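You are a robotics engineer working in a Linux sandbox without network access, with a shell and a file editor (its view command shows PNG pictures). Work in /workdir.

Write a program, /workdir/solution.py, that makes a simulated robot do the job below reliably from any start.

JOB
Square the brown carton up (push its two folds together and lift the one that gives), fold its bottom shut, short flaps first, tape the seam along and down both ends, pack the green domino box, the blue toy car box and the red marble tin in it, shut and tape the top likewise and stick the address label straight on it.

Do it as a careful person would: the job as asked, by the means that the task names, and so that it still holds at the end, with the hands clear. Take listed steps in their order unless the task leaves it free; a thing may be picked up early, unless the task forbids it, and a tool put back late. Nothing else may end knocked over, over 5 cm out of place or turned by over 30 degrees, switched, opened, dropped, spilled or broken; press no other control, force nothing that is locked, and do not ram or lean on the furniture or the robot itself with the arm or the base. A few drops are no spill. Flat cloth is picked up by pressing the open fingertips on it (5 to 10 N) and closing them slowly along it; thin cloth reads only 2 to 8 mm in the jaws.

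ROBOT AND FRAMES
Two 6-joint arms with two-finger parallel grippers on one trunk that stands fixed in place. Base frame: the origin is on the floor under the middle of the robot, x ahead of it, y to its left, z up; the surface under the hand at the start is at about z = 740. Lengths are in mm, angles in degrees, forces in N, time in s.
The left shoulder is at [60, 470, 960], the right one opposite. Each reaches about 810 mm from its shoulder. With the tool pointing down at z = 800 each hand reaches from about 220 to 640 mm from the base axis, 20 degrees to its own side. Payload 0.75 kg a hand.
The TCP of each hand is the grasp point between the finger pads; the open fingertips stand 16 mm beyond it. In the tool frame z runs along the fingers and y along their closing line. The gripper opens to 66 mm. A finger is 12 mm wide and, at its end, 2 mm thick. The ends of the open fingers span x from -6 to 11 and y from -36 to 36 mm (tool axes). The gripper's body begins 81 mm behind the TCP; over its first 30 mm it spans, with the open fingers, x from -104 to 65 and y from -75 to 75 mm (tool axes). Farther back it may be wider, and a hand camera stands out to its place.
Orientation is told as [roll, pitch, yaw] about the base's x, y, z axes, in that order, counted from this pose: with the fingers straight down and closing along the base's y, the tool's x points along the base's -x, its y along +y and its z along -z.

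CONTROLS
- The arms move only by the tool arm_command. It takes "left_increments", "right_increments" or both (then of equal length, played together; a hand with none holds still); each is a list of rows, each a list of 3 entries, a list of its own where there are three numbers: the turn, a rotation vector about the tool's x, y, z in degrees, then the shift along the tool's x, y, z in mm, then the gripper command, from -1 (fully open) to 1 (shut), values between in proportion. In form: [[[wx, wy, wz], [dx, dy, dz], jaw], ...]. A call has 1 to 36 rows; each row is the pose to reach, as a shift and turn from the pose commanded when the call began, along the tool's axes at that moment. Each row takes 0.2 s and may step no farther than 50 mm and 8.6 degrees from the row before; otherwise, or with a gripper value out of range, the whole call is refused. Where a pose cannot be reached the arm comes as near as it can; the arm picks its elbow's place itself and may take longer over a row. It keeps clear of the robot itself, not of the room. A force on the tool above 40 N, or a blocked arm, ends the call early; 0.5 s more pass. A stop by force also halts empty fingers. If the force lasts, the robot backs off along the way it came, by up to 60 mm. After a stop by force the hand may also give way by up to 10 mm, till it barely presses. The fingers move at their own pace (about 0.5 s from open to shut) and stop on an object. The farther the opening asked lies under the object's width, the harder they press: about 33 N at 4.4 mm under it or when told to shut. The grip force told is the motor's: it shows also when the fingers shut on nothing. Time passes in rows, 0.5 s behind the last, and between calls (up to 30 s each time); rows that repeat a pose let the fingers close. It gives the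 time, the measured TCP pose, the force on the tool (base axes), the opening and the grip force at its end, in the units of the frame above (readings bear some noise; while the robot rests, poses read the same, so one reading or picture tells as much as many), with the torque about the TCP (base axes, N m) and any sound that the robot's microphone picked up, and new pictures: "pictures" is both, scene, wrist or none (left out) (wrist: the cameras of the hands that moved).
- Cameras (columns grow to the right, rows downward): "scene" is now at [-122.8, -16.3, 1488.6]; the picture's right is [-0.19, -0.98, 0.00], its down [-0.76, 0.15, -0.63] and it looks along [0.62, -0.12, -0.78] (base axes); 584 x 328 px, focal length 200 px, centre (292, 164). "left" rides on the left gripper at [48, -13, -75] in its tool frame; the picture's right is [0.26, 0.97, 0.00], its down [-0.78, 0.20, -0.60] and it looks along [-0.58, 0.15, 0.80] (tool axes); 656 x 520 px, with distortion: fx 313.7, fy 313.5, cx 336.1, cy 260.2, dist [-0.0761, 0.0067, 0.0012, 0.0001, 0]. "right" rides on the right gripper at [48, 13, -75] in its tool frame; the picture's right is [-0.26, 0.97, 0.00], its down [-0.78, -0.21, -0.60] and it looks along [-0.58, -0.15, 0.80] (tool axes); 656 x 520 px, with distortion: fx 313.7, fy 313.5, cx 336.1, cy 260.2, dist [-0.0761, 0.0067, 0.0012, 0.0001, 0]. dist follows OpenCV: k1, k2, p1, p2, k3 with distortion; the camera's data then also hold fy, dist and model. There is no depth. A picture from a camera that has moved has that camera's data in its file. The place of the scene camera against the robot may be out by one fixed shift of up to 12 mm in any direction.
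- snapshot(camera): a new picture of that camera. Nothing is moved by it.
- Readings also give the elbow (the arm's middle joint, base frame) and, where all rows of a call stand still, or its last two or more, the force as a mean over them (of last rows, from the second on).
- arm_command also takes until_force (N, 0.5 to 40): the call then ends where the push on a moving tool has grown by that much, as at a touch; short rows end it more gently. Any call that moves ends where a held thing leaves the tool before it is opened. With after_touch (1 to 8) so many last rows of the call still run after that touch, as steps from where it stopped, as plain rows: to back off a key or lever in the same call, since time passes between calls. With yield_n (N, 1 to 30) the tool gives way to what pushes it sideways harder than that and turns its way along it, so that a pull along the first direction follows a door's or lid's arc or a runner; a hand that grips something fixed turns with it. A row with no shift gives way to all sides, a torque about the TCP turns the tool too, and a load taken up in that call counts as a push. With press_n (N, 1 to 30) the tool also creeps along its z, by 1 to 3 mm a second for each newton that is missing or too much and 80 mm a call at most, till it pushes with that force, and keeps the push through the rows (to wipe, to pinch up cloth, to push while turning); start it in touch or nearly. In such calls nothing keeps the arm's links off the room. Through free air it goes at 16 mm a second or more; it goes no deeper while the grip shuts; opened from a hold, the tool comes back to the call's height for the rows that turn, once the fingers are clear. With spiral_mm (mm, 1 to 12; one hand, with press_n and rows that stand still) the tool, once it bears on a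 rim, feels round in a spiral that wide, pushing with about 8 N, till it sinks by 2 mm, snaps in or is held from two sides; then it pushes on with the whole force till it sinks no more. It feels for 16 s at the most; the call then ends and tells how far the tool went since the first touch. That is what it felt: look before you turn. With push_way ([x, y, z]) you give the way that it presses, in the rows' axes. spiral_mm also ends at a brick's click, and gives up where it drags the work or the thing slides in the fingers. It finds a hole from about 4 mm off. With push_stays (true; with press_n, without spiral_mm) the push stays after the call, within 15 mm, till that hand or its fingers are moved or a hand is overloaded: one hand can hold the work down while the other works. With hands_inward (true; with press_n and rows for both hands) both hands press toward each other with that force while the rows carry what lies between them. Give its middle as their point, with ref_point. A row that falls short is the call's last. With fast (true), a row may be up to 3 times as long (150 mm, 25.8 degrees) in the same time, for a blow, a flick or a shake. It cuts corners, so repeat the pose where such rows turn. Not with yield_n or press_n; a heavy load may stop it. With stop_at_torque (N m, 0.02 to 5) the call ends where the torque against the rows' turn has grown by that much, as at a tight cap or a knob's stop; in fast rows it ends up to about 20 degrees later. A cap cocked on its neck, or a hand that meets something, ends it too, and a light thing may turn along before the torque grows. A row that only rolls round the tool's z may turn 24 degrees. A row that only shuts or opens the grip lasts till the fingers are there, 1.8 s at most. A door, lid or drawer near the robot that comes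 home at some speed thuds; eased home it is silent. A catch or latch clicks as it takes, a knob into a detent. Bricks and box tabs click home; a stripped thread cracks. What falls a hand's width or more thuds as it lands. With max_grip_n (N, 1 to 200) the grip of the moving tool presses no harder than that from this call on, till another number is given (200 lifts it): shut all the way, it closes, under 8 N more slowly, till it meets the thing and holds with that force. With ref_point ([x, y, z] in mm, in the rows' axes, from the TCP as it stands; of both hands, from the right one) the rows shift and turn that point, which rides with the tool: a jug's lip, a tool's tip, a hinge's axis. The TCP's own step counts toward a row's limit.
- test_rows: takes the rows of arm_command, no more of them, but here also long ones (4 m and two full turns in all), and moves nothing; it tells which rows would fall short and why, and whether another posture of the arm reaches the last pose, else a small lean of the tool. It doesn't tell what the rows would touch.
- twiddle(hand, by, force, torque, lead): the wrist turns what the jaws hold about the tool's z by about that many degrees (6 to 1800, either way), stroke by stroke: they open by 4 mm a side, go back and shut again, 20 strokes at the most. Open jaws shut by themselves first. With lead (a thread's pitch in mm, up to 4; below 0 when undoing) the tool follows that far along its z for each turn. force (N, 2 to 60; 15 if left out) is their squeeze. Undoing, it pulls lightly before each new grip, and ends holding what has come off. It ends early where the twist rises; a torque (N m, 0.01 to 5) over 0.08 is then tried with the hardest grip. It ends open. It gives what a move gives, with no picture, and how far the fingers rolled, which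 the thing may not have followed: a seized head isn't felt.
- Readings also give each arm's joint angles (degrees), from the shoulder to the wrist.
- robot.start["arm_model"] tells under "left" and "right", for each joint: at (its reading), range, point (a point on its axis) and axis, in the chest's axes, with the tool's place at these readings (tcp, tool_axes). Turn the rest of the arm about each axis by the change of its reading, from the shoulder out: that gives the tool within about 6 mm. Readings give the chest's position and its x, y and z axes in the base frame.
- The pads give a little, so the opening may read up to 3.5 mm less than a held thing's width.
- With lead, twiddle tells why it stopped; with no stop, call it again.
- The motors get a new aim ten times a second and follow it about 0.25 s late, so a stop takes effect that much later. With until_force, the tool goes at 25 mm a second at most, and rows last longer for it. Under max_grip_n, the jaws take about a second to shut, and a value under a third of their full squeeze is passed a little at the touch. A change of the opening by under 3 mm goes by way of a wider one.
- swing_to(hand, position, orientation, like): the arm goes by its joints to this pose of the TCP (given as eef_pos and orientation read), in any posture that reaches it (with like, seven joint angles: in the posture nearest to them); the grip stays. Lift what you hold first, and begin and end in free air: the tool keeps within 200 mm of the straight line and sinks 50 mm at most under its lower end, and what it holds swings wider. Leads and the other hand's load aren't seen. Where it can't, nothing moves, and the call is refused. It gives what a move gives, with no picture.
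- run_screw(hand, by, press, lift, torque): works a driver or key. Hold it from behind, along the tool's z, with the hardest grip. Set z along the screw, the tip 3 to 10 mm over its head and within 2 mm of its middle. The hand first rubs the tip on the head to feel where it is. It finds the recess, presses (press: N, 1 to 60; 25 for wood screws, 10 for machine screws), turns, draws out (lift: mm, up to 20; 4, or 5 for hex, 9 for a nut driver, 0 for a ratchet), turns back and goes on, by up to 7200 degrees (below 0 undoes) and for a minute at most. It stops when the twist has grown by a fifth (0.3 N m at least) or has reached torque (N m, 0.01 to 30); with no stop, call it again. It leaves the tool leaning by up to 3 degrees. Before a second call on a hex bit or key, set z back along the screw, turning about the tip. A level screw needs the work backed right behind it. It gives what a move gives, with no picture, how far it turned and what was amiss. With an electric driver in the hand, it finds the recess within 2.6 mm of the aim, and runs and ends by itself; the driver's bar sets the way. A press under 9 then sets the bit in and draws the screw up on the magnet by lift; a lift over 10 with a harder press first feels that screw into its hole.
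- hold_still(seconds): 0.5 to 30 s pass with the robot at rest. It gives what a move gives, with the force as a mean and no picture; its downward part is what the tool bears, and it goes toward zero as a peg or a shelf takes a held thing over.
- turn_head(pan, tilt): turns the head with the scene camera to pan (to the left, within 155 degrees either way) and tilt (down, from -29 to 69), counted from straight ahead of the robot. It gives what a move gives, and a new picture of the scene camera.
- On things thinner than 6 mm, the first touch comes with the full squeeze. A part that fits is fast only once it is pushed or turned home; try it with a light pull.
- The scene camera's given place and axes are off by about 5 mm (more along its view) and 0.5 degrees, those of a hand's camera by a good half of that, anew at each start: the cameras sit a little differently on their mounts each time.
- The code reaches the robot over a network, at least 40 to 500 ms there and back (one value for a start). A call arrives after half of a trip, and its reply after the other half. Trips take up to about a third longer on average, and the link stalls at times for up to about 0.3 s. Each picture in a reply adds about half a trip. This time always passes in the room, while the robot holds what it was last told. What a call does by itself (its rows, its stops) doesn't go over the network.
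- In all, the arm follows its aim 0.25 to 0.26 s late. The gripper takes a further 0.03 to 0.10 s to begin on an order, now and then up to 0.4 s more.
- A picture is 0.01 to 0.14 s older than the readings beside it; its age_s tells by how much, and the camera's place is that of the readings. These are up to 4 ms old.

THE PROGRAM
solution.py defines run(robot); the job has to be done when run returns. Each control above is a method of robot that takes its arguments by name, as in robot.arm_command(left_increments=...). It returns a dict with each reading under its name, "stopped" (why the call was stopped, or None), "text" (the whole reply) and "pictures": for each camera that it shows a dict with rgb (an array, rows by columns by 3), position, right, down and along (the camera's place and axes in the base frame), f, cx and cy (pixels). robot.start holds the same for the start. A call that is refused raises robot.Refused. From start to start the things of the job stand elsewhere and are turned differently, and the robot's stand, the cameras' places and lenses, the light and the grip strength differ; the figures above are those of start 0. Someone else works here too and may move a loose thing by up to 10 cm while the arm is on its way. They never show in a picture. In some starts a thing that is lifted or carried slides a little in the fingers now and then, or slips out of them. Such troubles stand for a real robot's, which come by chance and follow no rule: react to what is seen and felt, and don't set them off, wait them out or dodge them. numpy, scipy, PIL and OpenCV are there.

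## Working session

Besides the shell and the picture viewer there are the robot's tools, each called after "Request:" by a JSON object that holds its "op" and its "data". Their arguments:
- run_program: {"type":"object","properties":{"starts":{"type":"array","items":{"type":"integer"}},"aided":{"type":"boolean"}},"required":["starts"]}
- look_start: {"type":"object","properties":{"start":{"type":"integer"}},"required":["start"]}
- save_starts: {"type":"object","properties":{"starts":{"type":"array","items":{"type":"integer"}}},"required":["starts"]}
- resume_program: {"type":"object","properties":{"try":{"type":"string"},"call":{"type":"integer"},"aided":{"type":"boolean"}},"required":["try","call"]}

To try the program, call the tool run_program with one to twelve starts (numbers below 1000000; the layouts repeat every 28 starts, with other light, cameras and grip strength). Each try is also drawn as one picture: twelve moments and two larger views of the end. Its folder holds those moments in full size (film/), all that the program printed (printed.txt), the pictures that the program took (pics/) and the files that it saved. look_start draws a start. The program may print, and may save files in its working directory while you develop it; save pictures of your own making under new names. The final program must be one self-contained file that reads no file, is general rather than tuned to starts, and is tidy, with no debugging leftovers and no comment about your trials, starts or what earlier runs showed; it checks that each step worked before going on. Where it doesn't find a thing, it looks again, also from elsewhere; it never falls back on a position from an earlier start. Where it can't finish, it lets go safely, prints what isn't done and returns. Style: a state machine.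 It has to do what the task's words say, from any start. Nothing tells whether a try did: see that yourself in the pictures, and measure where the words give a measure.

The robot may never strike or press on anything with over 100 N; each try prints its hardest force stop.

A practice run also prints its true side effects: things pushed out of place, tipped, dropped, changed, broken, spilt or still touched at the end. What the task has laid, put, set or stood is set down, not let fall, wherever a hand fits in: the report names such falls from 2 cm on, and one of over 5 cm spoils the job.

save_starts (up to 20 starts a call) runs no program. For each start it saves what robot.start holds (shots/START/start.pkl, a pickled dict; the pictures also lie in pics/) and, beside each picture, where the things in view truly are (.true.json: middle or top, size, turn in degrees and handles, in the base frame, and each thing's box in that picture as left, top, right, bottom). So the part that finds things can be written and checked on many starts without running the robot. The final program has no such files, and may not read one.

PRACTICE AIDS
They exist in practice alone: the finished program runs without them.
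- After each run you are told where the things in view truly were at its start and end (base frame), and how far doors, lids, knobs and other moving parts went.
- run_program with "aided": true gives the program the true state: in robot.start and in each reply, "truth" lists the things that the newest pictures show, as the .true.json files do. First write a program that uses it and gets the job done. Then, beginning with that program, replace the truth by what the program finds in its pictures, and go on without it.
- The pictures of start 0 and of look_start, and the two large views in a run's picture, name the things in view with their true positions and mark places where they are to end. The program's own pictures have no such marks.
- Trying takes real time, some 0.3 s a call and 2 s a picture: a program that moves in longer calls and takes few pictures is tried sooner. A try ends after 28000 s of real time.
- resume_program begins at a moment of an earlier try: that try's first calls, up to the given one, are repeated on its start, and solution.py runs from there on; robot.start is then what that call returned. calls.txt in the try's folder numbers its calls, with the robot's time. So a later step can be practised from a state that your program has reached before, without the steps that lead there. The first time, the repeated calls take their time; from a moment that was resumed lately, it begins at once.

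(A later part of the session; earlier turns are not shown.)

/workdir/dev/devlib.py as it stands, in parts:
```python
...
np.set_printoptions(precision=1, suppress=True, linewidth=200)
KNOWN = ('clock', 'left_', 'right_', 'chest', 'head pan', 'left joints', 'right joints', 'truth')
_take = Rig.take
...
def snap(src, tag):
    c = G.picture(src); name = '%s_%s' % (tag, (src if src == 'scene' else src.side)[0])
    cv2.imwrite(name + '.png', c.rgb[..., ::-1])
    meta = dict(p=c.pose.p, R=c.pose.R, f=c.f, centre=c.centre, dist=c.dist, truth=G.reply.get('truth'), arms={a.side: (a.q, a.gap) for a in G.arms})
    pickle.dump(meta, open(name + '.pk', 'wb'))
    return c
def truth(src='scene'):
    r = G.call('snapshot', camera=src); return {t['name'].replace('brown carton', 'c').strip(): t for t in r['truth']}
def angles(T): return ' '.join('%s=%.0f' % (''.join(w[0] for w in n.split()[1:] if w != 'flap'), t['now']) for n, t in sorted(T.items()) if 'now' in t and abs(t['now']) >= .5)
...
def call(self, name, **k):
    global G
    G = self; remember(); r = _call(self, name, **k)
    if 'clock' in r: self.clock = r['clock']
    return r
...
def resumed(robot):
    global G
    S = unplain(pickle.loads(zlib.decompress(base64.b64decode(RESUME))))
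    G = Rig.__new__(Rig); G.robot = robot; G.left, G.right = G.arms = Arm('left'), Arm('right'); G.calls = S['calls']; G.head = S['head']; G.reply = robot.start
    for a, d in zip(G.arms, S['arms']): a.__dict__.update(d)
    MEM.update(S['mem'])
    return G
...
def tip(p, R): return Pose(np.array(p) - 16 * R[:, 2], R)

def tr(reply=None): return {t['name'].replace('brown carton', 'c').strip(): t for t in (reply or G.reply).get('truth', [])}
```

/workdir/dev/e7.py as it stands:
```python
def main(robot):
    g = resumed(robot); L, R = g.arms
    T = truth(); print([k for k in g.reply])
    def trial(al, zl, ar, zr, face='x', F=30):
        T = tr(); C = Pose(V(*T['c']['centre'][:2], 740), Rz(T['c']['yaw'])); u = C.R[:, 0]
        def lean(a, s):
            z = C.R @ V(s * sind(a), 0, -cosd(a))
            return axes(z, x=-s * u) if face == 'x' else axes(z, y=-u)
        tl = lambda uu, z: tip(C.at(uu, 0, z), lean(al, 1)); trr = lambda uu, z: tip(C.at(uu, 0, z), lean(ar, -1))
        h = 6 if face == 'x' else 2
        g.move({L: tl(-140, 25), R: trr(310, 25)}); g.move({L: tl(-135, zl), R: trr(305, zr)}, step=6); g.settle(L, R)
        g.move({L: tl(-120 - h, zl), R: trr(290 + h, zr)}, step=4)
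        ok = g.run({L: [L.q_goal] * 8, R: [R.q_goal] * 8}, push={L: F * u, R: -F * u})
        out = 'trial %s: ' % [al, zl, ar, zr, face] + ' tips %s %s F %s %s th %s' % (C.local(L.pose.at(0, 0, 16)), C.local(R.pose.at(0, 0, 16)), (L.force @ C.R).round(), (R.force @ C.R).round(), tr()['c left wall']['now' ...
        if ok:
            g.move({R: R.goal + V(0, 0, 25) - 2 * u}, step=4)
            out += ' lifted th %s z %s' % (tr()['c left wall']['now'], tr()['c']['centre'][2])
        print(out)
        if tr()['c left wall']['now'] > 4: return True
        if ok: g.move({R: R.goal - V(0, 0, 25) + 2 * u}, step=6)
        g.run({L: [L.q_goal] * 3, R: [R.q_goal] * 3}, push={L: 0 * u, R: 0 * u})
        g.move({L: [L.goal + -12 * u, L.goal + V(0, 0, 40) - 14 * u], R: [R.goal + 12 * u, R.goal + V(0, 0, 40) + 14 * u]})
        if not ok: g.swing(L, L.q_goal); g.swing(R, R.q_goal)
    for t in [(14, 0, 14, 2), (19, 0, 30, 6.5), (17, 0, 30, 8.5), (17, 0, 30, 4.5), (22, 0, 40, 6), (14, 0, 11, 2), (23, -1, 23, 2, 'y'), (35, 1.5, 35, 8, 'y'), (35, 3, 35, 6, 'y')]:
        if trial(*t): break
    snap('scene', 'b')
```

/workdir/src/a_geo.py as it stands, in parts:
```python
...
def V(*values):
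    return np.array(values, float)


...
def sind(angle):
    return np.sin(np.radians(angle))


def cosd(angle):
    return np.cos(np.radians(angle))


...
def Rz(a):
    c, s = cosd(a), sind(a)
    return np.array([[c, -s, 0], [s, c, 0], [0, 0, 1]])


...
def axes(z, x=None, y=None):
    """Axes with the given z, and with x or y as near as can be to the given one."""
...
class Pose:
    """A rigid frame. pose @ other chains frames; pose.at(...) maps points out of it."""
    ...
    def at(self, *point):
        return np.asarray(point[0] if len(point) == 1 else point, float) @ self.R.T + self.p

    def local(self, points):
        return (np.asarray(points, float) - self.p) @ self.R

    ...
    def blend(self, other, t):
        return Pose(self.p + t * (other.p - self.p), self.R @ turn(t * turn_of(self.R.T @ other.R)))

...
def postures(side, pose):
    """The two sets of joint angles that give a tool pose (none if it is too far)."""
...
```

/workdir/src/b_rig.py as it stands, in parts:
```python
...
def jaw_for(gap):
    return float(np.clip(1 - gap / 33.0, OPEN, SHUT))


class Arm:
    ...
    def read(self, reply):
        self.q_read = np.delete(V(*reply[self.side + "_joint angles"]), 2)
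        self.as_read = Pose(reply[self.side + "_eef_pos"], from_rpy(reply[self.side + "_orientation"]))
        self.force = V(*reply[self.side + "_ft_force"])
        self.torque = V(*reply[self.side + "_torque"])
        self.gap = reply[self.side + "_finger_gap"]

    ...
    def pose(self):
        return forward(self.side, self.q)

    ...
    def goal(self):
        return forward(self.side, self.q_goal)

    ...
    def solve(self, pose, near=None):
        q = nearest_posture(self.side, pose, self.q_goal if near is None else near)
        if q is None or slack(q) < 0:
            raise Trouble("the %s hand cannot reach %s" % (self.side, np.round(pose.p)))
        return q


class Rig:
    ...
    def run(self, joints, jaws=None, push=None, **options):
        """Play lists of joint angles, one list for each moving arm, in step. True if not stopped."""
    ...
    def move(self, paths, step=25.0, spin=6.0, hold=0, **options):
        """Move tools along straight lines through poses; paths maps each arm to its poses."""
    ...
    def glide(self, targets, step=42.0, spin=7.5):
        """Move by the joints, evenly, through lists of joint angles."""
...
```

View /workdir/view/a.png

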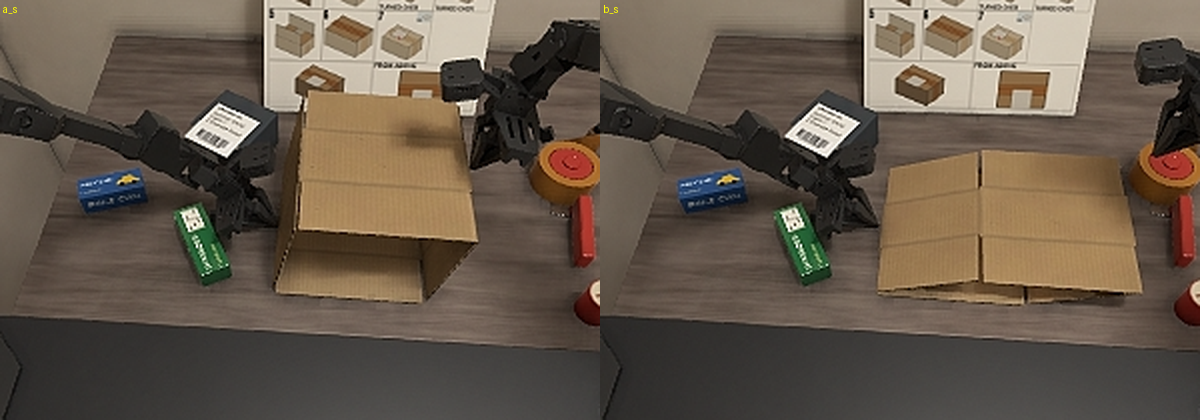

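```bash
cd /workdir; cat > dev/e9.py <<'E'
def main(robot):
    g = resumed(robot); L, R = g.arms
    T = truth(); C = Pose(V(*T['c']['centre'][:2], 740), Rz(T['c']['yaw'])); u = C.R[:, 0]
    def lean(a, s): return axes(C.R @ V(s * sind(a), 0, -cosd(a)), x=-s * u)
    def rep(tag):
        T = tr(); print(tag, '#%d' % g.calls, 'tip %s F %s' % (C.local(R.pose.at(0, 0, 16)), (R.force @ C.R).round()), C.local(T['c']['centre']), T['c']['yaw'], angles(T))
    def rt(th, r, a=25): return tip(C.at(120 + r * cosd(th) + (3.5 + 5) * sind(th), 0, 3.5 + r * sind(th) - 3.5 * cosd(th) - 2.5), lean(a, -1))
    g.move({R: rt(88, 150)}, step=4, spin=2, push={L: 0 * u, R: 0 * u}); rep('88')
    g.move({L: [L.goal - 30 * u + V(0, 0, 15), L.goal - 60 * u + V(0, 0, 150)]}, step=8); rep('left away')
    g.glide({L: V(30, 0, 90, 0, 90, 30)})
    for top in (110, 120, 130):
        C = Pose(V(*tr()['c']['centre'][:2], 740), C.R)
        g.move({R: [rt(th, 150 - (th - 88) * .5) for th in range(92, top + 1, 4)] + [rt(top, 150 - (top - 88) * .5)]}, step=8); rep('top %d' % top)
        for th in (100, 90, 80, 70):
            g.move({R: rt(th, 140)}, step=8); rep('  back %d' % th)
        if top < 130: g.move({R: rt(88, 140)}, step=8)
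    g.move({R: R.goal + 60 * u}); g.call('hold_still', seconds=10); rep('wait')
    snap('scene', 'b')
E
tools/mk e9.py 015 23
```

```text
015_start7
built 18:14:34
```

Request:
{"op": "resume_program", "data": {"try": "015_start7", "call": 23, "aided": true}}

```text
start 7: the program ran to its end; ended at 104 s after 24 calls; force stops 0; side effects: none; picture: runs/016_start7/film.png
truly, at the start (base frame, mm): brown carton middle [426.0, -65.0, 742.0], turned -90.0 degrees; green domino box middle [370.0, 183.0, 758.0], turned 28.0 degrees; brown carton inside top [381.0, -65.0, 828.0], turned -90.0 degrees; blue toy car box middle [471.0, 357.0, 760.0], turned -71.0 degrees; red marble tin middle [294.0, -446.0, 766.0], turned -81.0 degrees; address label middle [579.0, 170.0, 815.0], turned -119.0 degrees; brown carton front bottom flap middle [332.0, -65.0, 742.0], turned to 0.0 degrees (shut 90.0, open 0.0); brown carton left bottom flap middle [336.0, -29.0, 749.0], turned to 0.0 degrees (shut 90.0, open 0.0); brown carton back bottom flap middle [332.0, -234.0, 752.0], turned to 0.0 degrees (shut 90.0, open 0.0); brown carton left wall middle [426.0, -30.0, 749.0], turned to 2.0 degrees (shut 90.0, open 0.0); brown carton back wall middle [425.0, -235.0, 752.0], turned to 178.0 degrees (shut 90.0, open 0.0); brown carton front top flap middle [520.0, -65.0, 742.0], turned to 0.0 degrees (shut 90.0, open 0.0); brown carton left top flap middle [516.0, -30.0, 749.0], turned to 0.0 degrees (shut 90.0, open 0.0); brown carton back top flap middle [519.0, -235.0, 752.0], turned to 0.0 degrees (shut 90.0, open 0.0); label feeder middle [607.0, 154.0, 777.0], turned -119.0 degrees; red tape gun middle [521.0, -446.0, 769.0], turned -10.0 degrees
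truly, at the end (base frame, mm): brown carton middle [361.0, 80.0, 766.0], turned -88.0 degrees; green domino box middle [364.0, 196.0, 758.0], turned 37.0 degrees; brown carton inside top [317.0, 61.0, 851.0], turned -88.0 degrees; blue toy car box middle [471.0, 357.0, 760.0], turned -71.0 degrees; red marble tin middle [294.0, -446.0, 766.0], turned -81.0 degrees; address label middle [579.0, 170.0, 815.0], turned -119.0 degrees; brown carton back wall middle [368.0, -90.0, 783.0], turned to 163.9 degrees (shut 90.0, open 0.0); brown carton right wall middle [369.0, -122.0, 748.0], turned to 16.1 degrees (shut 90.0, open 0.0); brown carton back bottom flap middle [274.0, -94.0, 783.0], turned to 0.0 degrees (shut 90.0, open 0.0); brown carton back top flap middle [462.0, -86.0, 783.0], turned to 0.0 degrees (shut 90.0, open 0.0); brown carton right bottom flap middle [279.0, -126.0, 749.0], turned to 0.8 degrees (shut 90.0, open 0.0); brown carton right top flap middle [459.0, -118.0, 748.0], turned to 0.6 degrees (shut 90.0, open 0.0); brown carton front bottom flap middle [267.0, 77.0, 767.0], turned to 0.5 degrees (shut 90.0, open 0.0); brown carton left wall middle [360.0, 113.0, 801.0], turned to 16.1 degrees (shut 90.0, open 0.0); brown carton front top flap middle [455.0, 84.0, 767.0], turned to 0.7 degrees (shut 90.0, open 0.0); brown carton left bottom flap middle [270.0, 109.0, 801.0], turned to 0.0 degrees (shut 90.0, open 0.0)
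truly, parts that move: brown carton front bottom flap turns from 90 (shut) to 0 (open) degrees: 0 at the start, 0 to 0.5 on the way, 0.5 at the end; brown carton left bottom flap turns from 90 (shut) to 0 (open) degrees: 0 at the start, 0 to 0 on the way, 0 at the end; brown carton back bottom flap turns from 90 (shut) to 0 (open) degrees: 0 at the start, 0 to 0 on the way, 0 at the end; brown carton left wall turns from 90 (shut) to 0 (open) degrees: 2 at the start, 2 to 81.7 on the way, 16.1 at the end; brown carton back wall turns from 90 (shut) to 0 (open) degrees: 178 at the start, 98.3 to 178 on the way, 163.9 at the end; brown carton front top flap turns from 90 (shut) to 0 (open) degrees: 0 at the start, 0 to 0.7 on the way, 0.7 at the end; brown carton left top flap turns from 90 (shut) to 0 (open) degrees: 0 at the start, 0 to 0 on the way, 0 at the end; brown carton back top flap turns from 90 (shut) to 0 (open) degrees: 0 at the start, 0 to 0 on the way, 0 at the end
```

```bash
cd /workdir; tools/last 260
```

```text
18:15:44
/workdir/runs/016_start7
88 #25 tip [136.7   1.9 150. ] F [-0.  1.  3.] [ 0.  1. 16.] -90.0 bw=98 lw=82 rw=82
left away #26 tip [136.7   1.5 148.8] F [ 1. -0.  1.] [-74.  -2. 103.] -91.0 bw=103 lw=77 rw=77
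top 110 #28 tip [ 82.1   0.2 133.7] F [ 6. -5. -0.] [ 0.  0. 26.] -88.0 bw=164 fb=0 ft=1 lw=16 rb=1 rw=16
  back 100 #29 tip [104.1   1.9 141.2] F [-6.  6. -1.] [ 0.  0. 26.] -88.0 bw=164 fb=0 ft=1 lw=16 rb=1 rw=16
  back 90 #30 tip [129.2   2.5 142.5] F [-5.  5. -1.] [ 0.  0. 26.] -88.0 bw=164 fb=0 ft=1 lw=16 rb=1 rt=1 rw=16
  back 80 #31 tip [153.2   2.1 139.6] F [-5.  6. -1.] [ 0.  0. 26.] -88.0 bw=164 fb=0 ft=1 lw=16 rb=1 rt=1 rw=16
  back 70 #32 tip [175.7   1.5 133.3] F [-5.  5. -1.] [ 0.  0. 26.] -88.0 bw=164 fb=0 ft=1 lw=16 rb=1 rt=1 rw=16
top 120 #34 tip [ 61.4   2.1 121.3] F [ 6. -5. -0.] [ 0.  0. 26.] -88.0 bw=164 fb=0 ft=1 lw=16 rt=1 rw=16
  back 100 #35 tip [104.3   1.7 141.4] F [-6.  6. -0.] [ 0.  0. 26.] -88.0 bw=164 fb=0 ft=1 lw=16 rb=1 rw=16
  back 90 #36 tip [128.9   1.5 142.6] F [-5.  7. -1.] [ 0.  0. 26.] -88.0 bw=164 fb=0 ft=1 lw=16 rb=1 rt=1 rw=16
  back 80 #37 tip [153.6   2.  138.9] F [-5.  5. -0.] [ 0.  0. 26.] -88.0 bw=164 fb=0 ft=1 lw=16 rb=1 rt=1 rw=16
  back 70 #38 tip [175.9   1.6 132.1] F [-6.  6. -2.] [ 0.  0. 26.] -88.0 bw=164 fb=0 ft=1 lw=16 rb=1 rt=1 rw=16
top 130 #40 tip [ 44.2   1.4 104.3] F [ 6. -4.  1.] [ 0.  0. 26.] -88.0 bw=164 fb=0 ft=1 lw=16 rt=1 rw=16
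  back 100 #41 tip [104.9   0.9 141. ] F [-6.  5. -2.] [ 0.  0. 26.] -88.0 bw=164 fb=0 ft=1 lw=16 rb=1 rw=16
  back 90 #42 tip [129.2   2.  142.7] F [-6.  5. -1.] [ 0.  0. 26.] -88.0 bw=164 fb=0 ft=1 lw=16 rb=1 rt=1 rw=16
  back 80 #43 tip [153.5   2.1 139.8] F [-5.  6. -1.] [ 0.  0. 26.] -88.0 bw=164 fb=0 ft=1 lw=16 rb=1 rt=1 rw=16
  back 70 #44 tip [176.1   1.6 133.6] F [-4.  6. -1.] [ 0.  0. 26.] -88.0 bw=164 fb=0 ft=1 lw=16 rb=1 rt=1 rw=16
wait #46 tip [236.8   0.9 133.2] F [-3.  4. -2.] [ 0.  0. 26.] -88.0 bw=164 fb=0 ft=1 lw=16 rb=1 rt=1 rw=16
```

```bash
cd /workdir; cat > dev/e9.py <<'E'
def main(robot):
    g = resumed(robot); L, R = g.arms
    T = truth(); C = Pose(V(*T['c']['centre'][:2], 740), Rz(-90)); u = C.R[:, 0]
    def lean(a, s): return axes(C.R @ V(s * sind(a), 0, -cosd(a)), x=-s * u)
    def rep(tag):
        T = tr(); print(tag, '#%d' % g.calls, 'tip %s %.0f' % (C.local(R.pose.at(0, 0, 16)), C.local(L.pose.at(0, 0, 16))[0]), C.local(T['c']['centre']), T['c']['yaw'], angles(T))
    def rt(th, r, a=14): return tip(C.at(120 + r * cosd(th) + (3.5 + 6) * sind(th), 0, 3.5 + r * sind(th) - 3.5 * cosd(th) - 1.5), lean(a, -1))
    g.move({L: L.goal + 80 * u, R: R.goal + 80 * u - V(0, 0, 6)}, step=6, push={L: 0 * u, R: 0 * u}); rep('shifted'); C = C + 80 * u
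    g.move({R: rt(76, 152)}, step=3); rep('76')
    for k in range(4):
        g.move({L: L.goal - 8 * u, R: R.goal - V(0, 0, 2)}, step=3); rep('left back')
    g.move({L: L.goal - 45 * u + V(0, 0, 5)}); g.move({L: L.goal - 20 * u + V(0, 0, 100)}); g.glide({L: V(30, 0, 90, 0, 90, 30)}); rep('left away')
    for i, th in enumerate(range(82, 126, 7)):
        g.move({R: rt(th, 144 - 3 * i)}, step=5); rep('th %d' % th)
    for th in (110, 100, 90, 80, 70):
        g.move({R: rt(th, 130)}, step=8); rep('  back %d' % th)
    g.move({R: R.goal + 40 * u}); g.call('hold_still', seconds=10); rep('wait')
    snap('scene', 'b')
E
tools/mk e9.py 015 22
```

```text
015_start7
built 18:17:05
```

Request:
{"op": "resume_program", "data": {"try": "015_start7", "call": 22, "aided": true}}

```text
start 7: the program ran to its end; ended at 87 s after 25 calls; force stops 0; side effects: none; picture: runs/017_start7/film.png
truly, at the start (base frame, mm): brown carton middle [426.0, -65.0, 742.0], turned -90.0 degrees; green domino box middle [370.0, 183.0, 758.0], turned 28.0 degrees; brown carton inside top [381.0, -65.0, 828.0], turned -90.0 degrees; blue toy car box middle [471.0, 357.0, 760.0], turned -71.0 degrees; red marble tin middle [294.0, -446.0, 766.0], turned -81.0 degrees; address label middle [579.0, 170.0, 815.0], turned -119.0 degrees; brown carton front bottom flap middle [332.0, -65.0, 742.0], turned to 0.0 degrees (shut 90.0, open 0.0); brown carton left bottom flap middle [336.0, -29.0, 749.0], turned to 0.0 degrees (shut 90.0, open 0.0); brown carton back bottom flap middle [332.0, -234.0, 752.0], turned to 0.0 degrees (shut 90.0, open 0.0); brown carton left wall middle [426.0, -30.0, 749.0], turned to 2.0 degrees (shut 90.0, open 0.0); brown carton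 back wall middle [425.0, -235.0, 752.0], turned to 178.0 degrees (shut 90.0, open 0.0); brown carton front top flap middle [520.0, -65.0, 742.0], turned to 0.0 degrees (shut 90.0, open 0.0); brown carton left top flap middle [516.0, -30.0, 749.0], turned to 0.0 degrees (shut 90.0, open 0.0); brown carton back top flap middle [519.0, -235.0, 752.0], turned to 0.0 degrees (shut 90.0, open 0.0); label feeder middle [607.0, 154.0, 777.0], turned -119.0 degrees; red tape gun middle [521.0, -446.0, 769.0], turned -10.0 degrees
truly, at the end (base frame, mm): brown carton middle [429.0, -52.0, 742.0], turned -91.0 degrees; green domino box middle [370.0, 183.0, 758.0], turned 28.0 degrees; brown carton inside top [385.0, -51.0, 828.0], turned -91.0 degrees; blue toy car box middle [471.0, 357.0, 760.0], turned -71.0 degrees; red marble tin middle [294.0, -446.0, 766.0], turned -81.0 degrees; address label middle [579.0, 170.0, 815.0], turned -119.0 degrees; brown carton right wall middle [426.0, -252.0, 773.0], turned to 21.2 degrees (shut 90.0, open 0.0); brown carton back wall middle [427.0, -210.0, 807.0], turned to 158.8 degrees (shut 90.0, open 0.0); brown carton right bottom flap middle [336.0, -250.0, 773.0], turned to -0.0 degrees (shut 90.0, open 0.0); brown carton right top flap middle [516.0, -253.0, 773.0], turned to -0.0 degrees (shut 90.0, open 0.0); red tape gun middle [521.0, -446.0, 769.0], turned -10.0 degrees; brown carton back bottom flap middle [333.0, -209.0, 807.0], turned to 0.0 degrees (shut 90.0, open 0.0); brown carton back top flap middle [520.0, -212.0, 807.0], turned to 0.0 degrees (shut 90.0, open 0.0); brown carton front bottom flap middle [335.0, -50.0, 742.0], turned to 0.1 degrees (shut 90.0, open 0.0); brown carton front top flap middle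 [523.0, -54.0, 742.0], turned to 0.1 degrees (shut 90.0, open 0.0); brown carton left wall middle [430.0, -11.0, 776.0], turned to 21.2 degrees (shut 90.0, open 0.0)
truly, parts that move: brown carton front bottom flap turns from 90 (shut) to 0 (open) degrees: 0 at the start, 0 to 0.1 on the way, 0.1 at the end; brown carton left bottom flap turns from 90 (shut) to 0 (open) degrees: 0 at the start, 0 to 0 on the way, 0 at the end; brown carton back bottom flap turns from 90 (shut) to 0 (open) degrees: 0 at the start, 0 to 0 on the way, 0 at the end; brown carton left wall turns from 90 (shut) to 0 (open) degrees: 2 at the start, 2 to 75.5 on the way, 21.2 at the end; brown carton back wall turns from 90 (shut) to 0 (open) degrees: 178 at the start, 104.5 to 178 on the way, 158.8 at the end; brown carton front top flap turns from 90 (shut) to 0 (open) degrees: 0 at the start, 0 to 0.1 on the way, 0.1 at the end; brown carton left top flap turns from 90 (shut) to 0 (open) degrees: 0 at the start, 0 to 0 on the way, 0 at the end; brown carton back top flap turns from 90 (shut) to 0 (open) degrees: 0 at the start, 0 to 0 on the way, 0 at the end
```

```bash
cd /workdir; tools/last 260
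```

```text
18:18:12
/workdir/runs/017_start7
shifted #24 tip [272.3   3.7 152.1] -48 [75.  6.  4.] -91.0 bw=113 lw=67 rw=67
76 #25 tip [169.7   4.7 154.3] -127 [-4.  6.  5.] -91.0 bw=105 lw=75 rw=75
left back #26 tip [168.1   6.3 153.7] -132 [-8.  4.  4.] -90.0 bw=106 lw=74 rw=74
left back #27 tip [169.    6.3 152.9] -138 [-9.  4.  2.] -90.0 bw=107 lw=73 rw=73
left back #28 tip [169.    6.7 152.9] -146 [-10.   4.   2.] -90.0 bw=108 lw=72 rw=72
left back #29 tip [169.    6.8 152.5] -153 [-10.   5.   2.] -90.0 bw=108 lw=72 rw=72
left away #32 tip [169.9   6.7 151.5] -434 [-12.   5.   2.] -90.0 bw=109 lw=71 rw=71
th 82 #33 tip [150.8  -1.  143.5] -436 [-90.   4.   2.] -91.0 bw=159 lw=21 rw=21
th 89 #34 tip [133.    2.4 143.4] -436 [-90.   4.   2.] -91.0 bw=159 lw=21 rw=21
th 96 #35 tip [116.    2.2 140.6] -436 [-90.   4.   2.] -91.0 bw=159 lw=21 rw=21
th 103 #36 tip [100.2   1.3 135.4] -436 [-90.   4.   2.] -91.0 bw=159 lw=21 rw=21
th 110 #37 tip [ 84.5   1.9 128.1] -436 [-90.   4.   2.] -91.0 bw=159 lw=21 rw=21
th 117 #38 tip [ 70.7   1.4 119.1] -436 [-90.   4.   2.] -91.0 bw=159 lw=21 rw=21
th 124 #39 tip [ 57.5   2.1 109.8] -436 [-90.   4.   2.] -91.0 bw=159 lw=21 rw=21
  back 110 #40 tip [ 85.9   0.2 126.6] -436 [-90.   4.   2.] -91.0 bw=159 lw=21 rw=21
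  back 100 #41 tip [107.3  -0.6 132.5] -436 [-90.   4.   2.] -91.0 bw=159 lw=21 rw=21
  back 90 #42 tip [129.9  -0.8 134.5] -436 [-90.   4.   2.] -91.0 bw=159 lw=21 rw=21
  back 80 #43 tip [153.1   1.2 131.3] -436 [-90.   4.   2.] -91.0 bw=159 lw=21 rw=21
  back 70 #44 tip [173.6   1.9 125.6] -437 [-90.   4.   2.] -91.0 bw=159 lw=21 rw=21
wait #46 tip [214.6  -1.6 126. ] -437 [-90.   4.   2.] -91.0 bw=159 lw=21 rw=21
```

```bash
cd /workdir; python3 - <<'E'
s=open('dev/e7.py').read()
s=s.replace("; print([k for k in g.reply])","")
s=s.replace("        if tr()['c left wall']['now'] > 4: return True\n","")
s=s.replace("out = 'trial %s: ' % [al, zl, ar, zr, face]","out = '%s: ' % [al, zl, ar, zr, face, F]").replace("tips %s %s F %s %s th %s' % (C.local(L.pose.at(0, 0, 16)), C.local(R.pose.at(0, 0, 16)), (L.force @ C.R).round(), (R.force @ C.R).round(),","tips %s %s F %.0f %.0f th %s' % (C.local(L.pose.at(0, 0, 16)), C.local(R.pose.at(0, 0, 16)), L.force @ u, R.force @ u,")
s=s.replace("V(0, 0, 25)","V(0, 0, 20)").replace("- 2 * u}","- 1 * u}").replace("+ 2 * u}","+ 1 * u}")
i=s.index("    for t in [")
s=s[:i]+'''    for t in [(23, -1, 23, 2, 'y', 30), (23, -1, 23, 2, 'y', 20), (23, -1, 23, 2, 'y', 12), (19, -1, 19, 2, 'y', 28), (27, -1, 27, 2, 'y', 28), (27, -1, 19, 2, 'y', 28), (19, -1, 27, 2, 'y', 28), (15, -1, 15, 2, 'y', 28), (31, -1, 31, 2, 'y', 28), (23, -1, 23, 6, 'y', 28),
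              (14, 0, 14, 2, 'x', 20), (14, 0, 14, 2, 'x', 12), (10, 0, 10, 2, 'x', 28), (18, 0, 18, 2, 'x', 28), (18, 0, 10, 2, 'x', 28), (10, 0, 18, 2, 'x', 28)]:
        trial(*t)
'''
open('dev/e7.py','w').write(s)
E
tools/mk e7.py 008 4
```

```text
008_start7
built 18:19:44
```

Request:
{"op": "resume_program", "data": {"try": "008_start7", "call": 4, "aided": true}}

```text
start 7: the program ran to its end; ended at 289 s after 177 calls; force stops 1, the hardest at 40 N; side effects: none; picture: runs/018_start7/film.png
truly, at the start (base frame, mm): brown carton middle [426.0, -65.0, 742.0], turned -90.0 degrees; green domino box middle [370.0, 183.0, 758.0], turned 28.0 degrees; brown carton inside top [381.0, -65.0, 828.0], turned -90.0 degrees; blue toy car box middle [471.0, 357.0, 760.0], turned -71.0 degrees; red marble tin middle [294.0, -446.0, 766.0], turned -81.0 degrees; address label middle [579.0, 170.0, 815.0], turned -119.0 degrees; brown carton front bottom flap middle [332.0, -65.0, 742.0], turned to 0.0 degrees (shut 90.0, open 0.0); brown carton left bottom flap middle [336.0, -29.0, 749.0], turned to 0.0 degrees (shut 90.0, open 0.0); brown carton back bottom flap middle [332.0, -234.0, 752.0], turned to 0.0 degrees (shut 90.0, open 0.0); brown carton left wall middle [426.0, -30.0, 749.0], turned to 2.0 degrees (shut 90.0, open 0.0); brown carton back wall middle [425.0, -235.0, 752.0], turned to 178.0 degrees (shut 90.0, open 0.0); brown carton front top flap middle [520.0, -65.0, 742.0], turned to 0.0 degrees (shut 90.0, open 0.0); brown carton left top flap middle [516.0, -30.0, 749.0], turned to 0.0 degrees (shut 90.0, open 0.0); brown carton back top flap middle [519.0, -235.0, 752.0], turned to 0.0 degrees (shut 90.0,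 open 0.0); label feeder middle [607.0, 154.0, 777.0], turned -119.0 degrees; red tape gun middle [521.0, -446.0, 769.0], turned -10.0 degrees
truly, at the end (base frame, mm): brown carton middle [438.0, -49.0, 742.0], turned -90.0 degrees; green domino box middle [370.0, 183.0, 758.0], turned 28.0 degrees; brown carton inside top [393.0, -50.0, 828.0], turned -90.0 degrees; blue toy car box middle [471.0, 357.0, 760.0], turned -71.0 degrees; red marble tin middle [294.0, -446.0, 766.0], turned -81.0 degrees; address label middle [579.0, 170.0, 815.0], turned -119.0 degrees; brown carton left wall middle [438.0, -14.0, 749.0], turned to 2.0 degrees (shut 90.0, open 0.0); brown carton right wall middle [438.0, -255.0, 745.0], turned to 2.0 degrees (shut 90.0, open 0.0); red tape gun middle [530.0, -443.0, 769.0], turned -10.0 degrees; brown carton left top flap middle [528.0, -14.0, 749.0], turned to 0.1 degrees (shut 90.0, open 0.0); brown carton right bottom flap middle [348.0, -255.0, 745.0], turned to -0.0 degrees (shut 90.0, open 0.0); brown carton right top flap middle [528.0, -254.0, 745.0], turned to 0.1 degrees (shut 90.0, open 0.0); brown carton back wall middle [438.0, -219.0, 752.0], turned to 178.0 degrees (shut 90.0, open 0.0); brown carton left bottom flap middle [348.0, -15.0, 749.0], turned to 0.1 degrees (shut 90.0, open 0.0); label feeder middle [607.0, 154.0, 777.0], turned -119.0 degrees; brown carton front top flap middle [532.0, -49.0, 742.0], turned to 0.2 degrees (shut 90.0, open 0.0)
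truly, parts that move: brown carton front bottom flap turns from 90 (shut) to 0 (open) degrees: 0 at the start, 0 to 0.2 on the way, 0.1 at the end; brown carton left bottom flap turns from 90 (shut) to 0 (open) degrees: 0 at the start, 0 to 0.1 on the way, 0.1 at the end; brown carton back bottom flap turns from 90 (shut) to 0 (open) degrees: 0 at the start, 0 to 0.1 on the way, 0.1 at the end; brown carton left wall turns from 90 (shut) to 0 (open) degrees: 2 at the start, 2 to 9.5 on the way, 2 at the end; brown carton back wall turns from 90 (shut) to 0 (open) degrees: 178 at the start, 170.6 to 178 on the way, 178 at the end; brown carton front top flap turns from 90 (shut) to 0 (open) degrees: 0 at the start, 0 to 0.2 on the way, 0.2 at the end; brown carton left top flap turns from 90 (shut) to 0 (open) degrees: 0 at the start, 0 to 0.1 on the way, 0.1 at the end; brown carton back top flap turns from 90 (shut) to 0 (open) degrees: 0 at the start, 0 to 0.1 on the way, 0.1 at the end
```

```bash
cd /workdir; tools/last 260
```

```text
18:24:18
/workdir/runs/018_start7
[23, -1, 23, 2, 'y', 30]:  tips [-123.6   -1.6    0.2] [289.2   3.8   4.7] F -34 26 th 2.0 lifted th 2.0 z 747.0
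[23, -1, 23, 2, 'y', 20]:  tips [-122.5    4.2    0.9] [289.9   2.6   3.7] F -24 18 th 2.0 lifted th 2.0 z 747.0
[23, -1, 23, 2, 'y', 12]:  tips [-121.6    3.9    1. ] [291.9   5.5   4.4] F -17 11 th 2.0 lifted th 2.0 z 747.0
  #44 stops so far: 1, the hardest at 40 N | stopped in row 4 (left hand): the force on the tool passed its limit at 40 N (the readings are from after the stop); the commanded pose is now the measured one
  #45 stops so far: 1, the hardest at 40 N
  #46 stops so far: 1, the hardest at 40 N
[19, -1, 19, 2, 'y', 28]:  tips [-98.6 -15.7  13.6] [270.6  -4.1   5.5] F -2 2 th 2.0 lifted th 2.0 z 742.0
  #47 stops so far: 1, the hardest at 40 N
  #48 stops so far: 1, the hardest at 40 N
  #49 stops so far: 1, the hardest at 40 N
  #50 stops so far: 1, the hardest at 40 N
  #51 stops so far: 1, the hardest at 40 N
  #52 stops so far: 1, the hardest at 40 N
  #53 stops so far: 1, the hardest at 40 N
  #54 stops so far: 1, the hardest at 40 N
  #55 stops so far: 1, the hardest at 40 N
  #56 stops so far: 1, the hardest at 40 N
  #57 stops so far: 1, the hardest at 40 N
[27, -1, 27, 2, 'y', 28]:  tips [-121.3    0.8    1.2] [290.    1.5   3.8] F -31 27 th 2.0 lifted th 2.0 z 747.0
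  #58 stops so far: 1, the hardest at 40 N
  #59 stops so far: 1, the hardest at 40 N
  #60 stops so far: 1, the hardest at 40 N
  #61 stops so far: 1, the hardest at 40 N
  #62 stops so far: 1, the hardest at 40 N
  #63 stops so far: 1, the hardest at 40 N
  #64 stops so far: 1, the hardest at 40 N
  #65 stops so far: 1, the hardest at 40 N
  #66 stops so far: 1, the hardest at 40 N
  #67 stops so far: 1, the hardest at 40 N
  #68 stops so far: 1, the hardest at 40 N
[27, -1, 19, 2, 'y', 28]:  tips [-123.7    3.9    0.6] [288.6   2.6   4.1] F -32 27 th 2.0 lifted th 2.0 z 747.0
  #69 stops so far: 1, the hardest at 40 N
  #70 stops so far: 1, the hardest at 40 N
  #71 stops so far: 1, the hardest at 40 N
  #72 stops so far: 1, the hardest at 40 N
  #73 stops so far: 1, the hardest at 40 N
  #74 stops so far: 1, the hardest at 40 N
  #75 stops so far: 1, the hardest at 40 N
  #76 stops so far: 1, the hardest at 40 N
  #77 stops so far: 1, the hardest at 40 N
  #78 stops so far: 1, the hardest at 40 N
  #79 stops so far: 1, the hardest at 40 N
[19, -1, 27, 2, 'y', 28]:  tips [-122.4    4.1    0.4] [290.2   3.    4.7] F -33 26 th 2.0 lifted th 2.0 z 747.0
  #80 stops so far: 1, the hardest at 40 N
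  #81 stops so far: 1, the hardest at 40 N
  #82 stops so far: 1, the hardest at 40 N
  #83 stops so far: 1, the hardest at 40 N
  #84 stops so far: 1, the hardest at 40 N
  #85 stops so far: 1, the hardest at 40 N
  #86 stops so far: 1, the hardest at 40 N
  #87 stops so far: 1, the hardest at 40 N
  #88 stops so far: 1, the hardest at 40 N
  #89 stops so far: 1, the hardest at 40 N
  #90 stops so far: 1, the hardest at 40 N
[15, -1, 15, 2, 'y', 28]:  tips [-123.8    5.5    0.3] [290.2   1.1   1.8] F -33 28 th 2.0 lifted th 9.5 z 742.0
  #91 stops so far: 1, the hardest at 40 N
  #92 stops so far: 1, the hardest at 40 N
  #93 stops so far: 1, the hardest at 40 N
  #94 stops so far: 1, the hardest at 40 N
  #95 stops so far: 1, the hardest at 40 N
  #96 stops so far: 1, the hardest at 40 N
  #97 stops so far: 1, the hardest at 40 N
  #98 stops so far: 1, the hardest at 40 N
  #99 stops so far: 1, the hardest at 40 N
  #100 stops so far: 1, the hardest at 40 N
  #101 stops so far: 1, the hardest at 40 N
[31, -1, 31, 2, 'y', 28]:  tips [-121.2    1.9    0.2] [290.7   2.    1. ] F -33 27 th 2.0 lifted th 2.0 z 747.0
  #102 stops so far: 1, the hardest at 40 N
  #103 stops so far: 1, the hardest at 40 N
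  #104 stops so far: 1, the hardest at 40 N
  #105 stops so far: 1, the hardest at 40 N
  #106 stops so far: 1, the hardest at 40 N
  #107 stops so far: 1, the hardest at 40 N
  #108 stops so far: 1, the hardest at 40 N
  #109 stops so far: 1, the hardest at 40 N
  #110 stops so far: 1, the hardest at 40 N
  #111 stops so far: 1, the hardest at 40 N
  #112 stops so far: 1, the hardest at 40 N
[23, -1, 23, 6, 'y', 28]:  tips [-123.4    7.4    1.1] [288.8   1.7   5.1] F -32 27 th 2.0 lifted th 2.0 z 748.0
  #113 stops so far: 1, the hardest at 40 N
  #114 stops so far: 1, the hardest at 40 N
  #115 stops so far: 1, the hardest at 40 N
  #116 stops so far: 1, the hardest at 40 N
  #117 stops so far: 1, the hardest at 40 N
  #118 stops so far: 1, the hardest at 40 N
  #119 stops so far: 1, the hardest at 40 N
  #120 stops so far: 1, the hardest at 40 N
  #121 stops so far: 1, the hardest at 40 N
  #122 stops so far: 1, the hardest at 40 N
  #123 stops so far: 1, the hardest at 40 N
[14, 0, 14, 2, 'x', 20]:  tips [-122.    -1.1    2.1] [293.4   7.    5.9] F -27 20 th 2.0 lifted th 7.8 z 742.0
  #124 stops so far: 1, the hardest at 40 N
  #125 stops so far: 1, the hardest at 40 N
  #126 stops so far: 1, the hardest at 40 N
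  #127 stops so far: 1, the hardest at 40 N
  #128 stops so far: 1, the hardest at 40 N
  #129 stops so far: 1, the hardest at 40 N
  #130 stops so far: 1, the hardest at 40 N
  #131 stops so far: 1, the hardest at 40 N
  #132 stops so far: 1, the hardest at 40 N
  #133 stops so far: 1, the hardest at 40 N
  #134 stops so far: 1, the hardest at 40 N
[14, 0, 14, 2, 'x', 12]:  tips [-124.     7.5    2.4] [292.2   3.    4.6] F -11 9 th 2.0 lifted th 2.0 z 747.0
  #135 stops so far: 1, the hardest at 40 N
  #136 stops so far: 1, the hardest at 40 N
  #137 stops so far: 1, the hardest at 40 N
  #138 stops so far: 1, the hardest at 40 N
  #139 stops so far: 1, the hardest at 40 N
  #140 stops so far: 1, the hardest at 40 N
  #141 stops so far: 1, the hardest at 40 N
  #142 stops so far: 1, the hardest at 40 N
  #143 stops so far: 1, the hardest at 40 N
  #144 stops so far: 1, the hardest at 40 N
  #145 stops so far: 1, the hardest at 40 N
[10, 0, 10, 2, 'x', 28]:  tips [-119.6   -4.     1.8] [296.6   2.9   3.7] F -32 29 th 2.0 lifted th 8.9 z 742.0
  #146 stops so far: 1, the hardest at 40 N
  #147 stops so far: 1, the hardest at 40 N
  #148 stops so far: 1, the hardest at 40 N
  #149 stops so far: 1, the hardest at 40 N
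  #150 stops so far: 1, the hardest at 40 N
  #151 stops so far: 1, the hardest at 40 N
  #152 stops so far: 1, the hardest at 40 N
  #153 stops so far: 1, the hardest at 40 N
  #154 stops so far: 1, the hardest at 40 N
  #155 stops so far: 1, the hardest at 40 N
  #156 stops so far: 1, the hardest at 40 N
[18, 0, 18, 2, 'x', 28]:  tips [-124.4    7.     3.3] [290.    3.6   2.1] F -31 26 th 2.0 lifted th 8.9 z 742.0
  #157 stops so far: 1, the hardest at 40 N
  #158 stops so far: 1, the hardest at 40 N
  #159 stops so far: 1, the hardest at 40 N
  #160 stops so far: 1, the hardest at 40 N
  #161 stops so far: 1, the hardest at 40 N
  #162 stops so far: 1, the hardest at 40 N
  #163 stops so far: 1, the hardest at 40 N
  #164 stops so far: 1, the hardest at 40 N
  #165 stops so far: 1, the hardest at 40 N
  #166 stops so far: 1, the hardest at 40 N
  #167 stops so far: 1, the hardest at 40 N
[18, 0, 10, 2, 'x', 28]:  tips [-120.4   -4.1    3. ] [296.3   3.7   0.7] F -37 29 th 2.0 lifted th 2.0 z 749.0
  #168 stops so far: 1, the hardest at 40 N
  #169 stops so far: 1, the hardest at 40 N
  #170 stops so far: 1, the hardest at 40 N
  #171 stops so far: 1, the hardest at 40 N
  #172 stops so far: 1, the hardest at 40 N
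  #173 stops so far: 1, the hardest at 40 N
  #174 stops so far: 1, the hardest at 40 N
  #175 stops so far: 1, the hardest at 40 N
  #176 stops so far: 1, the hardest at 40 N
  #177 stops so far: 1, the hardest at 40 N
  #178 stops so far: 1, the hardest at 40 N
[10, 0, 18, 2, 'x', 28]:  tips [-122.     2.1    3.9] [292.9  -0.3   1.7] F -20 21 th 2.0 lifted th 2.0 z 748.0
  #179 stops so far: 1, the hardest at 40 N
  #180 stops so far: 1, the hardest at 40 N
  #181 stops so far: 1, the hardest at 40 N
```

```bash
cd /workdir; sed -i "s/'truth')$/'truth', 'stops so far')/" dev/devlib.py; cat > dev/e9.py <<'E'
def main(robot):
    g = resumed(robot); L, R = g.arms
    T = truth(); C = Pose(V(*T['c']['centre'][:2], 740), Rz(-90)); u = C.R[:, 0]
    def lean(a, s): return axes(C.R @ V(s * sind(a), 0, -cosd(a)), x=-s * u)
    def rep(tag):
        T = tr(); print(tag, '#%d' % g.calls, 'tip %s %.0f' % (C.local(R.pose.at(0, 0, 16)), C.local(L.pose.at(0, 0, 16))[0]), C.local(T['c']['centre']), T['c']['yaw'], angles(T))
    g.move({L: L.goal + 60 * u, R: R.goal + 60 * u - V(0, 0, 2)}, step=6, push={L: 0 * u, R: 0 * u}); C = C + 60 * u; rep('shifted')
    def K(th): return V(120 + 170 * cosd(th) + 3.5 * sind(th), 0, 7 + 170 * sind(th))
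    def ori(a): return axes(C.R @ V(-sind(a), 0, -cosd(a)), x=-C.R[:, 1] * SG)
    SG = 1
    def vb(th, gap, depth, a=None):
        a = 90 - th / 2 if a is None else a; Rt = ori(a)
        return tip(C.at(K(th)) + Rt[:, 2] * (gap / 2 / np.tan(np.radians(th / 2)) + depth), Rt)
    print([postures('right', tip(C.at(K(70)), axes(C.R @ V(-1, 0, -1), x=s * C.R[:, 1])))[0] for s in (1, -1)])
    g.move({R: tip(C.at(K(70) + V(1, 0, -14)), ori(50))}, step=5, spin=5); rep('rolled')
    P = vb(72, 36, -6, 50); qs = [R.solve(R.goal.blend(P, t)) for t in np.linspace(.1, 1, 10)]
    g.run({R: qs}, {R: [jaw_for(36 * t) for t in np.linspace(.1, 1, 10)]}); rep('opened')
    g.move({R: [vb(76, 36, 0), vb(80, 36, 2)]}, step=3); rep('seated'); snap(R, 'a')
    g.move({L: L.goal - 45 * u + V(0, 0, 5)}, step=8); rep('left back'); g.move({L: L.goal - 20 * u + V(0, 0, 100)}); g.glide({L: V(30, 0, 90, 0, 90, 30)}); rep('left away')
    th0 = 80
    for top in (105, 115, 125, 135):
        g.move({R: [vb(th, 36, 3) for th in np.linspace(th0, top, 12)]}, step=8); rep('top %d' % top)
        g.move({R: vb(top, 36, -3)}, step=3); rep('  eased')
        for th in range(top - 10, 60, -10):
            g.move({R: vb(th, 36, -3)}, step=8); rep('  back %d' % th); th0 = th
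            if tr()['c right wall']['now'] > th + 6: break
        if th0 < 75: print('collapses'); break
        g.move({R: R.goal + V(0, 0, 15)}); th0 = tr()['c right wall']['now']; C = Pose(V(*tr()['c']['centre'][:2], 740), C.R); g.move({R: vb(th0, 36, -10)}); g.move({R: vb(th0, 36, 2)}, step=3)
    snap('scene', 'b')
E
sed -i 's/for th in range(top - 10, 60, -10):/for th in range(top - 10, 74, -10):/; s/        if th0 < 75: print(.collapses.); break/        if tr()["c right wall"]["now"] < th0 + 6: continue/' dev/e9.py; tools/mk e9.py 015 22
```

```text
015_start7
built 18:25:38
```

Request:
{"op": "resume_program", "data": {"try": "015_start7", "call": 22, "aided": true}}

```text
start 7: the program ran to its end; ended at 113 s after 36 calls; force stops 0; side effects: none; picture: runs/019_start7/film.png
truly, at the start (base frame, mm): brown carton middle [426.0, -65.0, 742.0], turned -90.0 degrees; green domino box middle [370.0, 183.0, 758.0], turned 28.0 degrees; brown carton inside top [381.0, -65.0, 828.0], turned -90.0 degrees; blue toy car box middle [471.0, 357.0, 760.0], turned -71.0 degrees; red marble tin middle [294.0, -446.0, 766.0], turned -81.0 degrees; address label middle [579.0, 170.0, 815.0], turned -119.0 degrees; brown carton front bottom flap middle [332.0, -65.0, 742.0], turned to 0.0 degrees (shut 90.0, open 0.0); brown carton left bottom flap middle [336.0, -29.0, 749.0], turned to 0.0 degrees (shut 90.0, open 0.0); brown carton back bottom flap middle [332.0, -234.0, 752.0], turned to 0.0 degrees (shut 90.0, open 0.0); brown carton left wall middle [426.0, -30.0, 749.0], turned to 2.0 degrees (shut 90.0, open 0.0); brown carton back wall middle [425.0, -235.0, 752.0], turned to 178.0 degrees (shut 90.0, open 0.0); brown carton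 front top flap middle [520.0, -65.0, 742.0], turned to 0.0 degrees (shut 90.0, open 0.0); brown carton left top flap middle [516.0, -30.0, 749.0], turned to 0.0 degrees (shut 90.0, open 0.0); brown carton back top flap middle [519.0, -235.0, 752.0], turned to 0.0 degrees (shut 90.0, open 0.0); label feeder middle [607.0, 154.0, 777.0], turned -119.0 degrees; red tape gun middle [521.0, -446.0, 769.0], turned -10.0 degrees
truly, at the end (base frame, mm): brown carton middle [426.0, -4.0, 742.0], turned -94.0 degrees; green domino box middle [370.0, 183.0, 758.0], turned 28.0 degrees; brown carton inside top [382.0, -1.0, 828.0], turned -94.0 degrees; blue toy car box middle [471.0, 357.0, 760.0], turned -71.0 degrees; red marble tin middle [294.0, -446.0, 766.0], turned -81.0 degrees; address label middle [579.0, 170.0, 815.0], turned -119.0 degrees; brown carton right wall middle [412.0, -207.0, 764.0], turned to 15.3 degrees (shut 90.0, open 0.0); brown carton back wall middle [415.0, -168.0, 791.0], turned to 164.7 degrees (shut 90.0, open 0.0); brown carton back top flap middle [508.0, -174.0, 791.0], turned to 0.0 degrees (shut 90.0, open 0.0); brown carton right bottom flap middle [322.0, -200.0, 764.0], turned to -0.1 degrees (shut 90.0, open 0.0); brown carton back bottom flap middle [321.0, -161.0, 791.0], turned to 0.0 degrees (shut 90.0, open 0.0); red tape gun middle [521.0, -446.0, 769.0], turned -10.0 degrees; brown carton front top flap middle [520.0, -11.0, 742.0], turned to 0.1 degrees (shut 90.0, open 0.0); brown carton front bottom flap middle [332.0, 2.0, 742.0], turned to 0.1 degrees (shut 90.0, open 0.0); brown carton left wall middle [429.0, 34.0, 768.0], turned to 15.3 degrees (shut 90.0, open 0.0); brown carton left top flap middle [518.0, 28.0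, 767.0], turned to 0.8 degrees (shut 90.0, open 0.0)
truly, parts that move: brown carton front bottom flap turns from 90 (shut) to 0 (open) degrees: 0 at the start, 0 to 0.1 on the way, 0.1 at the end; brown carton left bottom flap turns from 90 (shut) to 0 (open) degrees: 0 at the start, 0 to 0 on the way, -0 at the end; brown carton back bottom flap turns from 90 (shut) to 0 (open) degrees: 0 at the start, 0 to 0 on the way, 0 at the end; brown carton left wall turns from 90 (shut) to 0 (open) degrees: 2 at the start, 2 to 70 on the way, 15.3 at the end; brown carton back wall turns from 90 (shut) to 0 (open) degrees: 178 at the start, 110 to 178 on the way, 164.7 at the end; brown carton front top flap turns from 90 (shut) to 0 (open) degrees: 0 at the start, 0 to 0.2 on the way, 0.1 at the end; brown carton left top flap turns from 90 (shut) to 0 (open) degrees: 0 at the start, 0 to 0.8 on the way, 0.8 at the end; brown carton back top flap turns from 90 (shut) to 0 (open) degrees: 0 at the start, 0 to 0 on the way, 0 at the end
```

```bash
cd /workdir; tools/last 260
```

```text
18:27:00
/workdir/runs/019_start7
shifted #24 tip [191.9   0.9 154.6] -127 [-4.  5.  5.] -91.0 bw=113 lw=67 rw=67
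[array([  2.2,  12.8, 114. ,  52.1,  63.5, 153.3]), array([  2.2,  12.8, 114. ,  52.1,  63.5, -26.7])]
rolled #25 tip [184.6   1.6 153.4] -126 [-3.  6. 10.] -91.0 bw=115 lw=65 rw=65
opened #26 tip [163.6   3.  159. ] -127 [-5.  7. 32.] -91.0 bw=118 lw=62 rw=62
seated #27 tip [137.8   3.  161. ] -126 [-12.   7.  55.] -91.0 bw=129 lw=51 rw=51
left back #29 tip [136.2   2.7 162.2] -168 [-51.   5.  45.] -90.0 bw=142 lw=38 rw=38
left away #31 tip [136.1   3.9 163.8] -414 [-51.   6.  45.] -90.0 bw=142 lw=38 rw=38
top 105 #32 tip [ 71.    2.1 158.6] -415 [-118.    5.   26.] -92.0 bw=123 lw=57 rw=57
  eased #33 tip [ 74.    0.9 163.6] -415 [-120.    4.   30.] -92.0 bw=127 lw=53 rw=53
  back 95 #34 tip [100.3  -0.1 167.6] -415 [-121.    3.   31.] -93.0 bw=138 lw=42 rw=42
  back 85 #35 tip [127.1   0.7 166.1] -415 [-118.    1.    2.] -94.0 bw=165 lt=1 lw=15 rw=15
  back 75 #36 tip [152.    0.9 160.1] -415 [-118.    1.    2.] -94.0 bw=165 lt=1 lw=15 rw=15
top 115 #37 tip [ 44.2   0.5 149.1] -415 [-118.    1.    2.] -94.0 bw=165 lt=1 lw=15 rw=15
  eased #38 tip [ 47.9   0.3 155.6] -416 [-118.    1.    2.] -94.0 bw=165 lt=1 lw=15 rw=15
  back 105 #39 tip [ 74.5  -0.7 164.2] -415 [-118.    1.    2.] -94.0 bw=165 lt=1 lw=15 rw=15
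  back 95 #40 tip [100.3   0.4 169.4] -415 [-118.    1.    2.] -94.0 bw=165 lt=1 lw=15 rw=15
  back 85 #41 tip [127.    0.1 167.5] -415 [-118.    1.    2.] -94.0 bw=165 lt=1 lw=15 rw=15
  back 75 #42 tip [152.    0.3 159.7] -415 [-118.    1.    2.] -94.0 bw=165 lt=1 lw=15 rw=15
top 125 #43 tip [ 20.    3.1 136.5] -415 [-118.    1.    2.] -94.0 bw=165 lt=1 lw=15 rw=15
  eased #44 tip [ 23.7   2.8 144.3] -415 [-118.    1.    2.] -94.0 bw=165 lt=1 lw=15 rw=15
  back 115 #45 tip [ 47.2  -0.2 155.4] -415 [-118.    1.    2.] -94.0 bw=165 lt=1 lw=15 rw=15
  back 105 #46 tip [ 73.5  -0.3 163.7] -415 [-118.    1.    2.] -94.0 bw=165 lt=1 lw=15 rw=15
  back 95 #47 tip [ 99.6  -0.  168.2] -415 [-118.    1.    2.] -94.0 bw=165 lt=1 lw=15 rw=15
  back 85 #48 tip [127.1   0.7 165.8] -416 [-118.    1.    2.] -94.0 bw=165 lt=1 lw=15 rw=15
  back 75 #49 tip [151.7   0.2 159.8] -416 [-118.    1.    2.] -94.0 bw=165 lt=1 lw=15 rw=15
top 135 #50 tip [ -0.3  -0.5 119.4] -416 [-118.    1.    2.] -94.0 bw=165 lt=1 lw=15 rw=15
  eased #51 tip [  2.3  -0.2 124.2] -416 [-118.    1.    2.] -94.0 bw=165 lt=1 lw=15 rw=15
  back 125 #52 tip [ 23.5   1.5 141.3] -416 [-118.    1.    2.] -94.0 bw=165 lt=1 lw=15 rw=15
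  back 115 #53 tip [ 46.7  -0.3 155.2] -416 [-118.    1.    2.] -94.0 bw=165 lt=1 lw=15 rw=15
  back 105 #54 tip [ 73.3   0.5 163.8] -416 [-118.    1.    2.] -94.0 bw=165 lt=1 lw=15 rw=15
  back 95 #55 tip [ 99.6   0.1 168.2] -416 [-118.    1.    2.] -94.0 bw=165 lt=1 lw=15 rw=15
  back 85 #56 tip [125.9  -0.8 166. ] -416 [-118.    1.    2.] -94.0 bw=165 lt=1 lw=15 rw=15
  back 75 #57 tip [151.6  -0.2 159.5] -416 [-118.    1.    2.] -94.0 bw=165 lt=1 lw=15 rw=15
```

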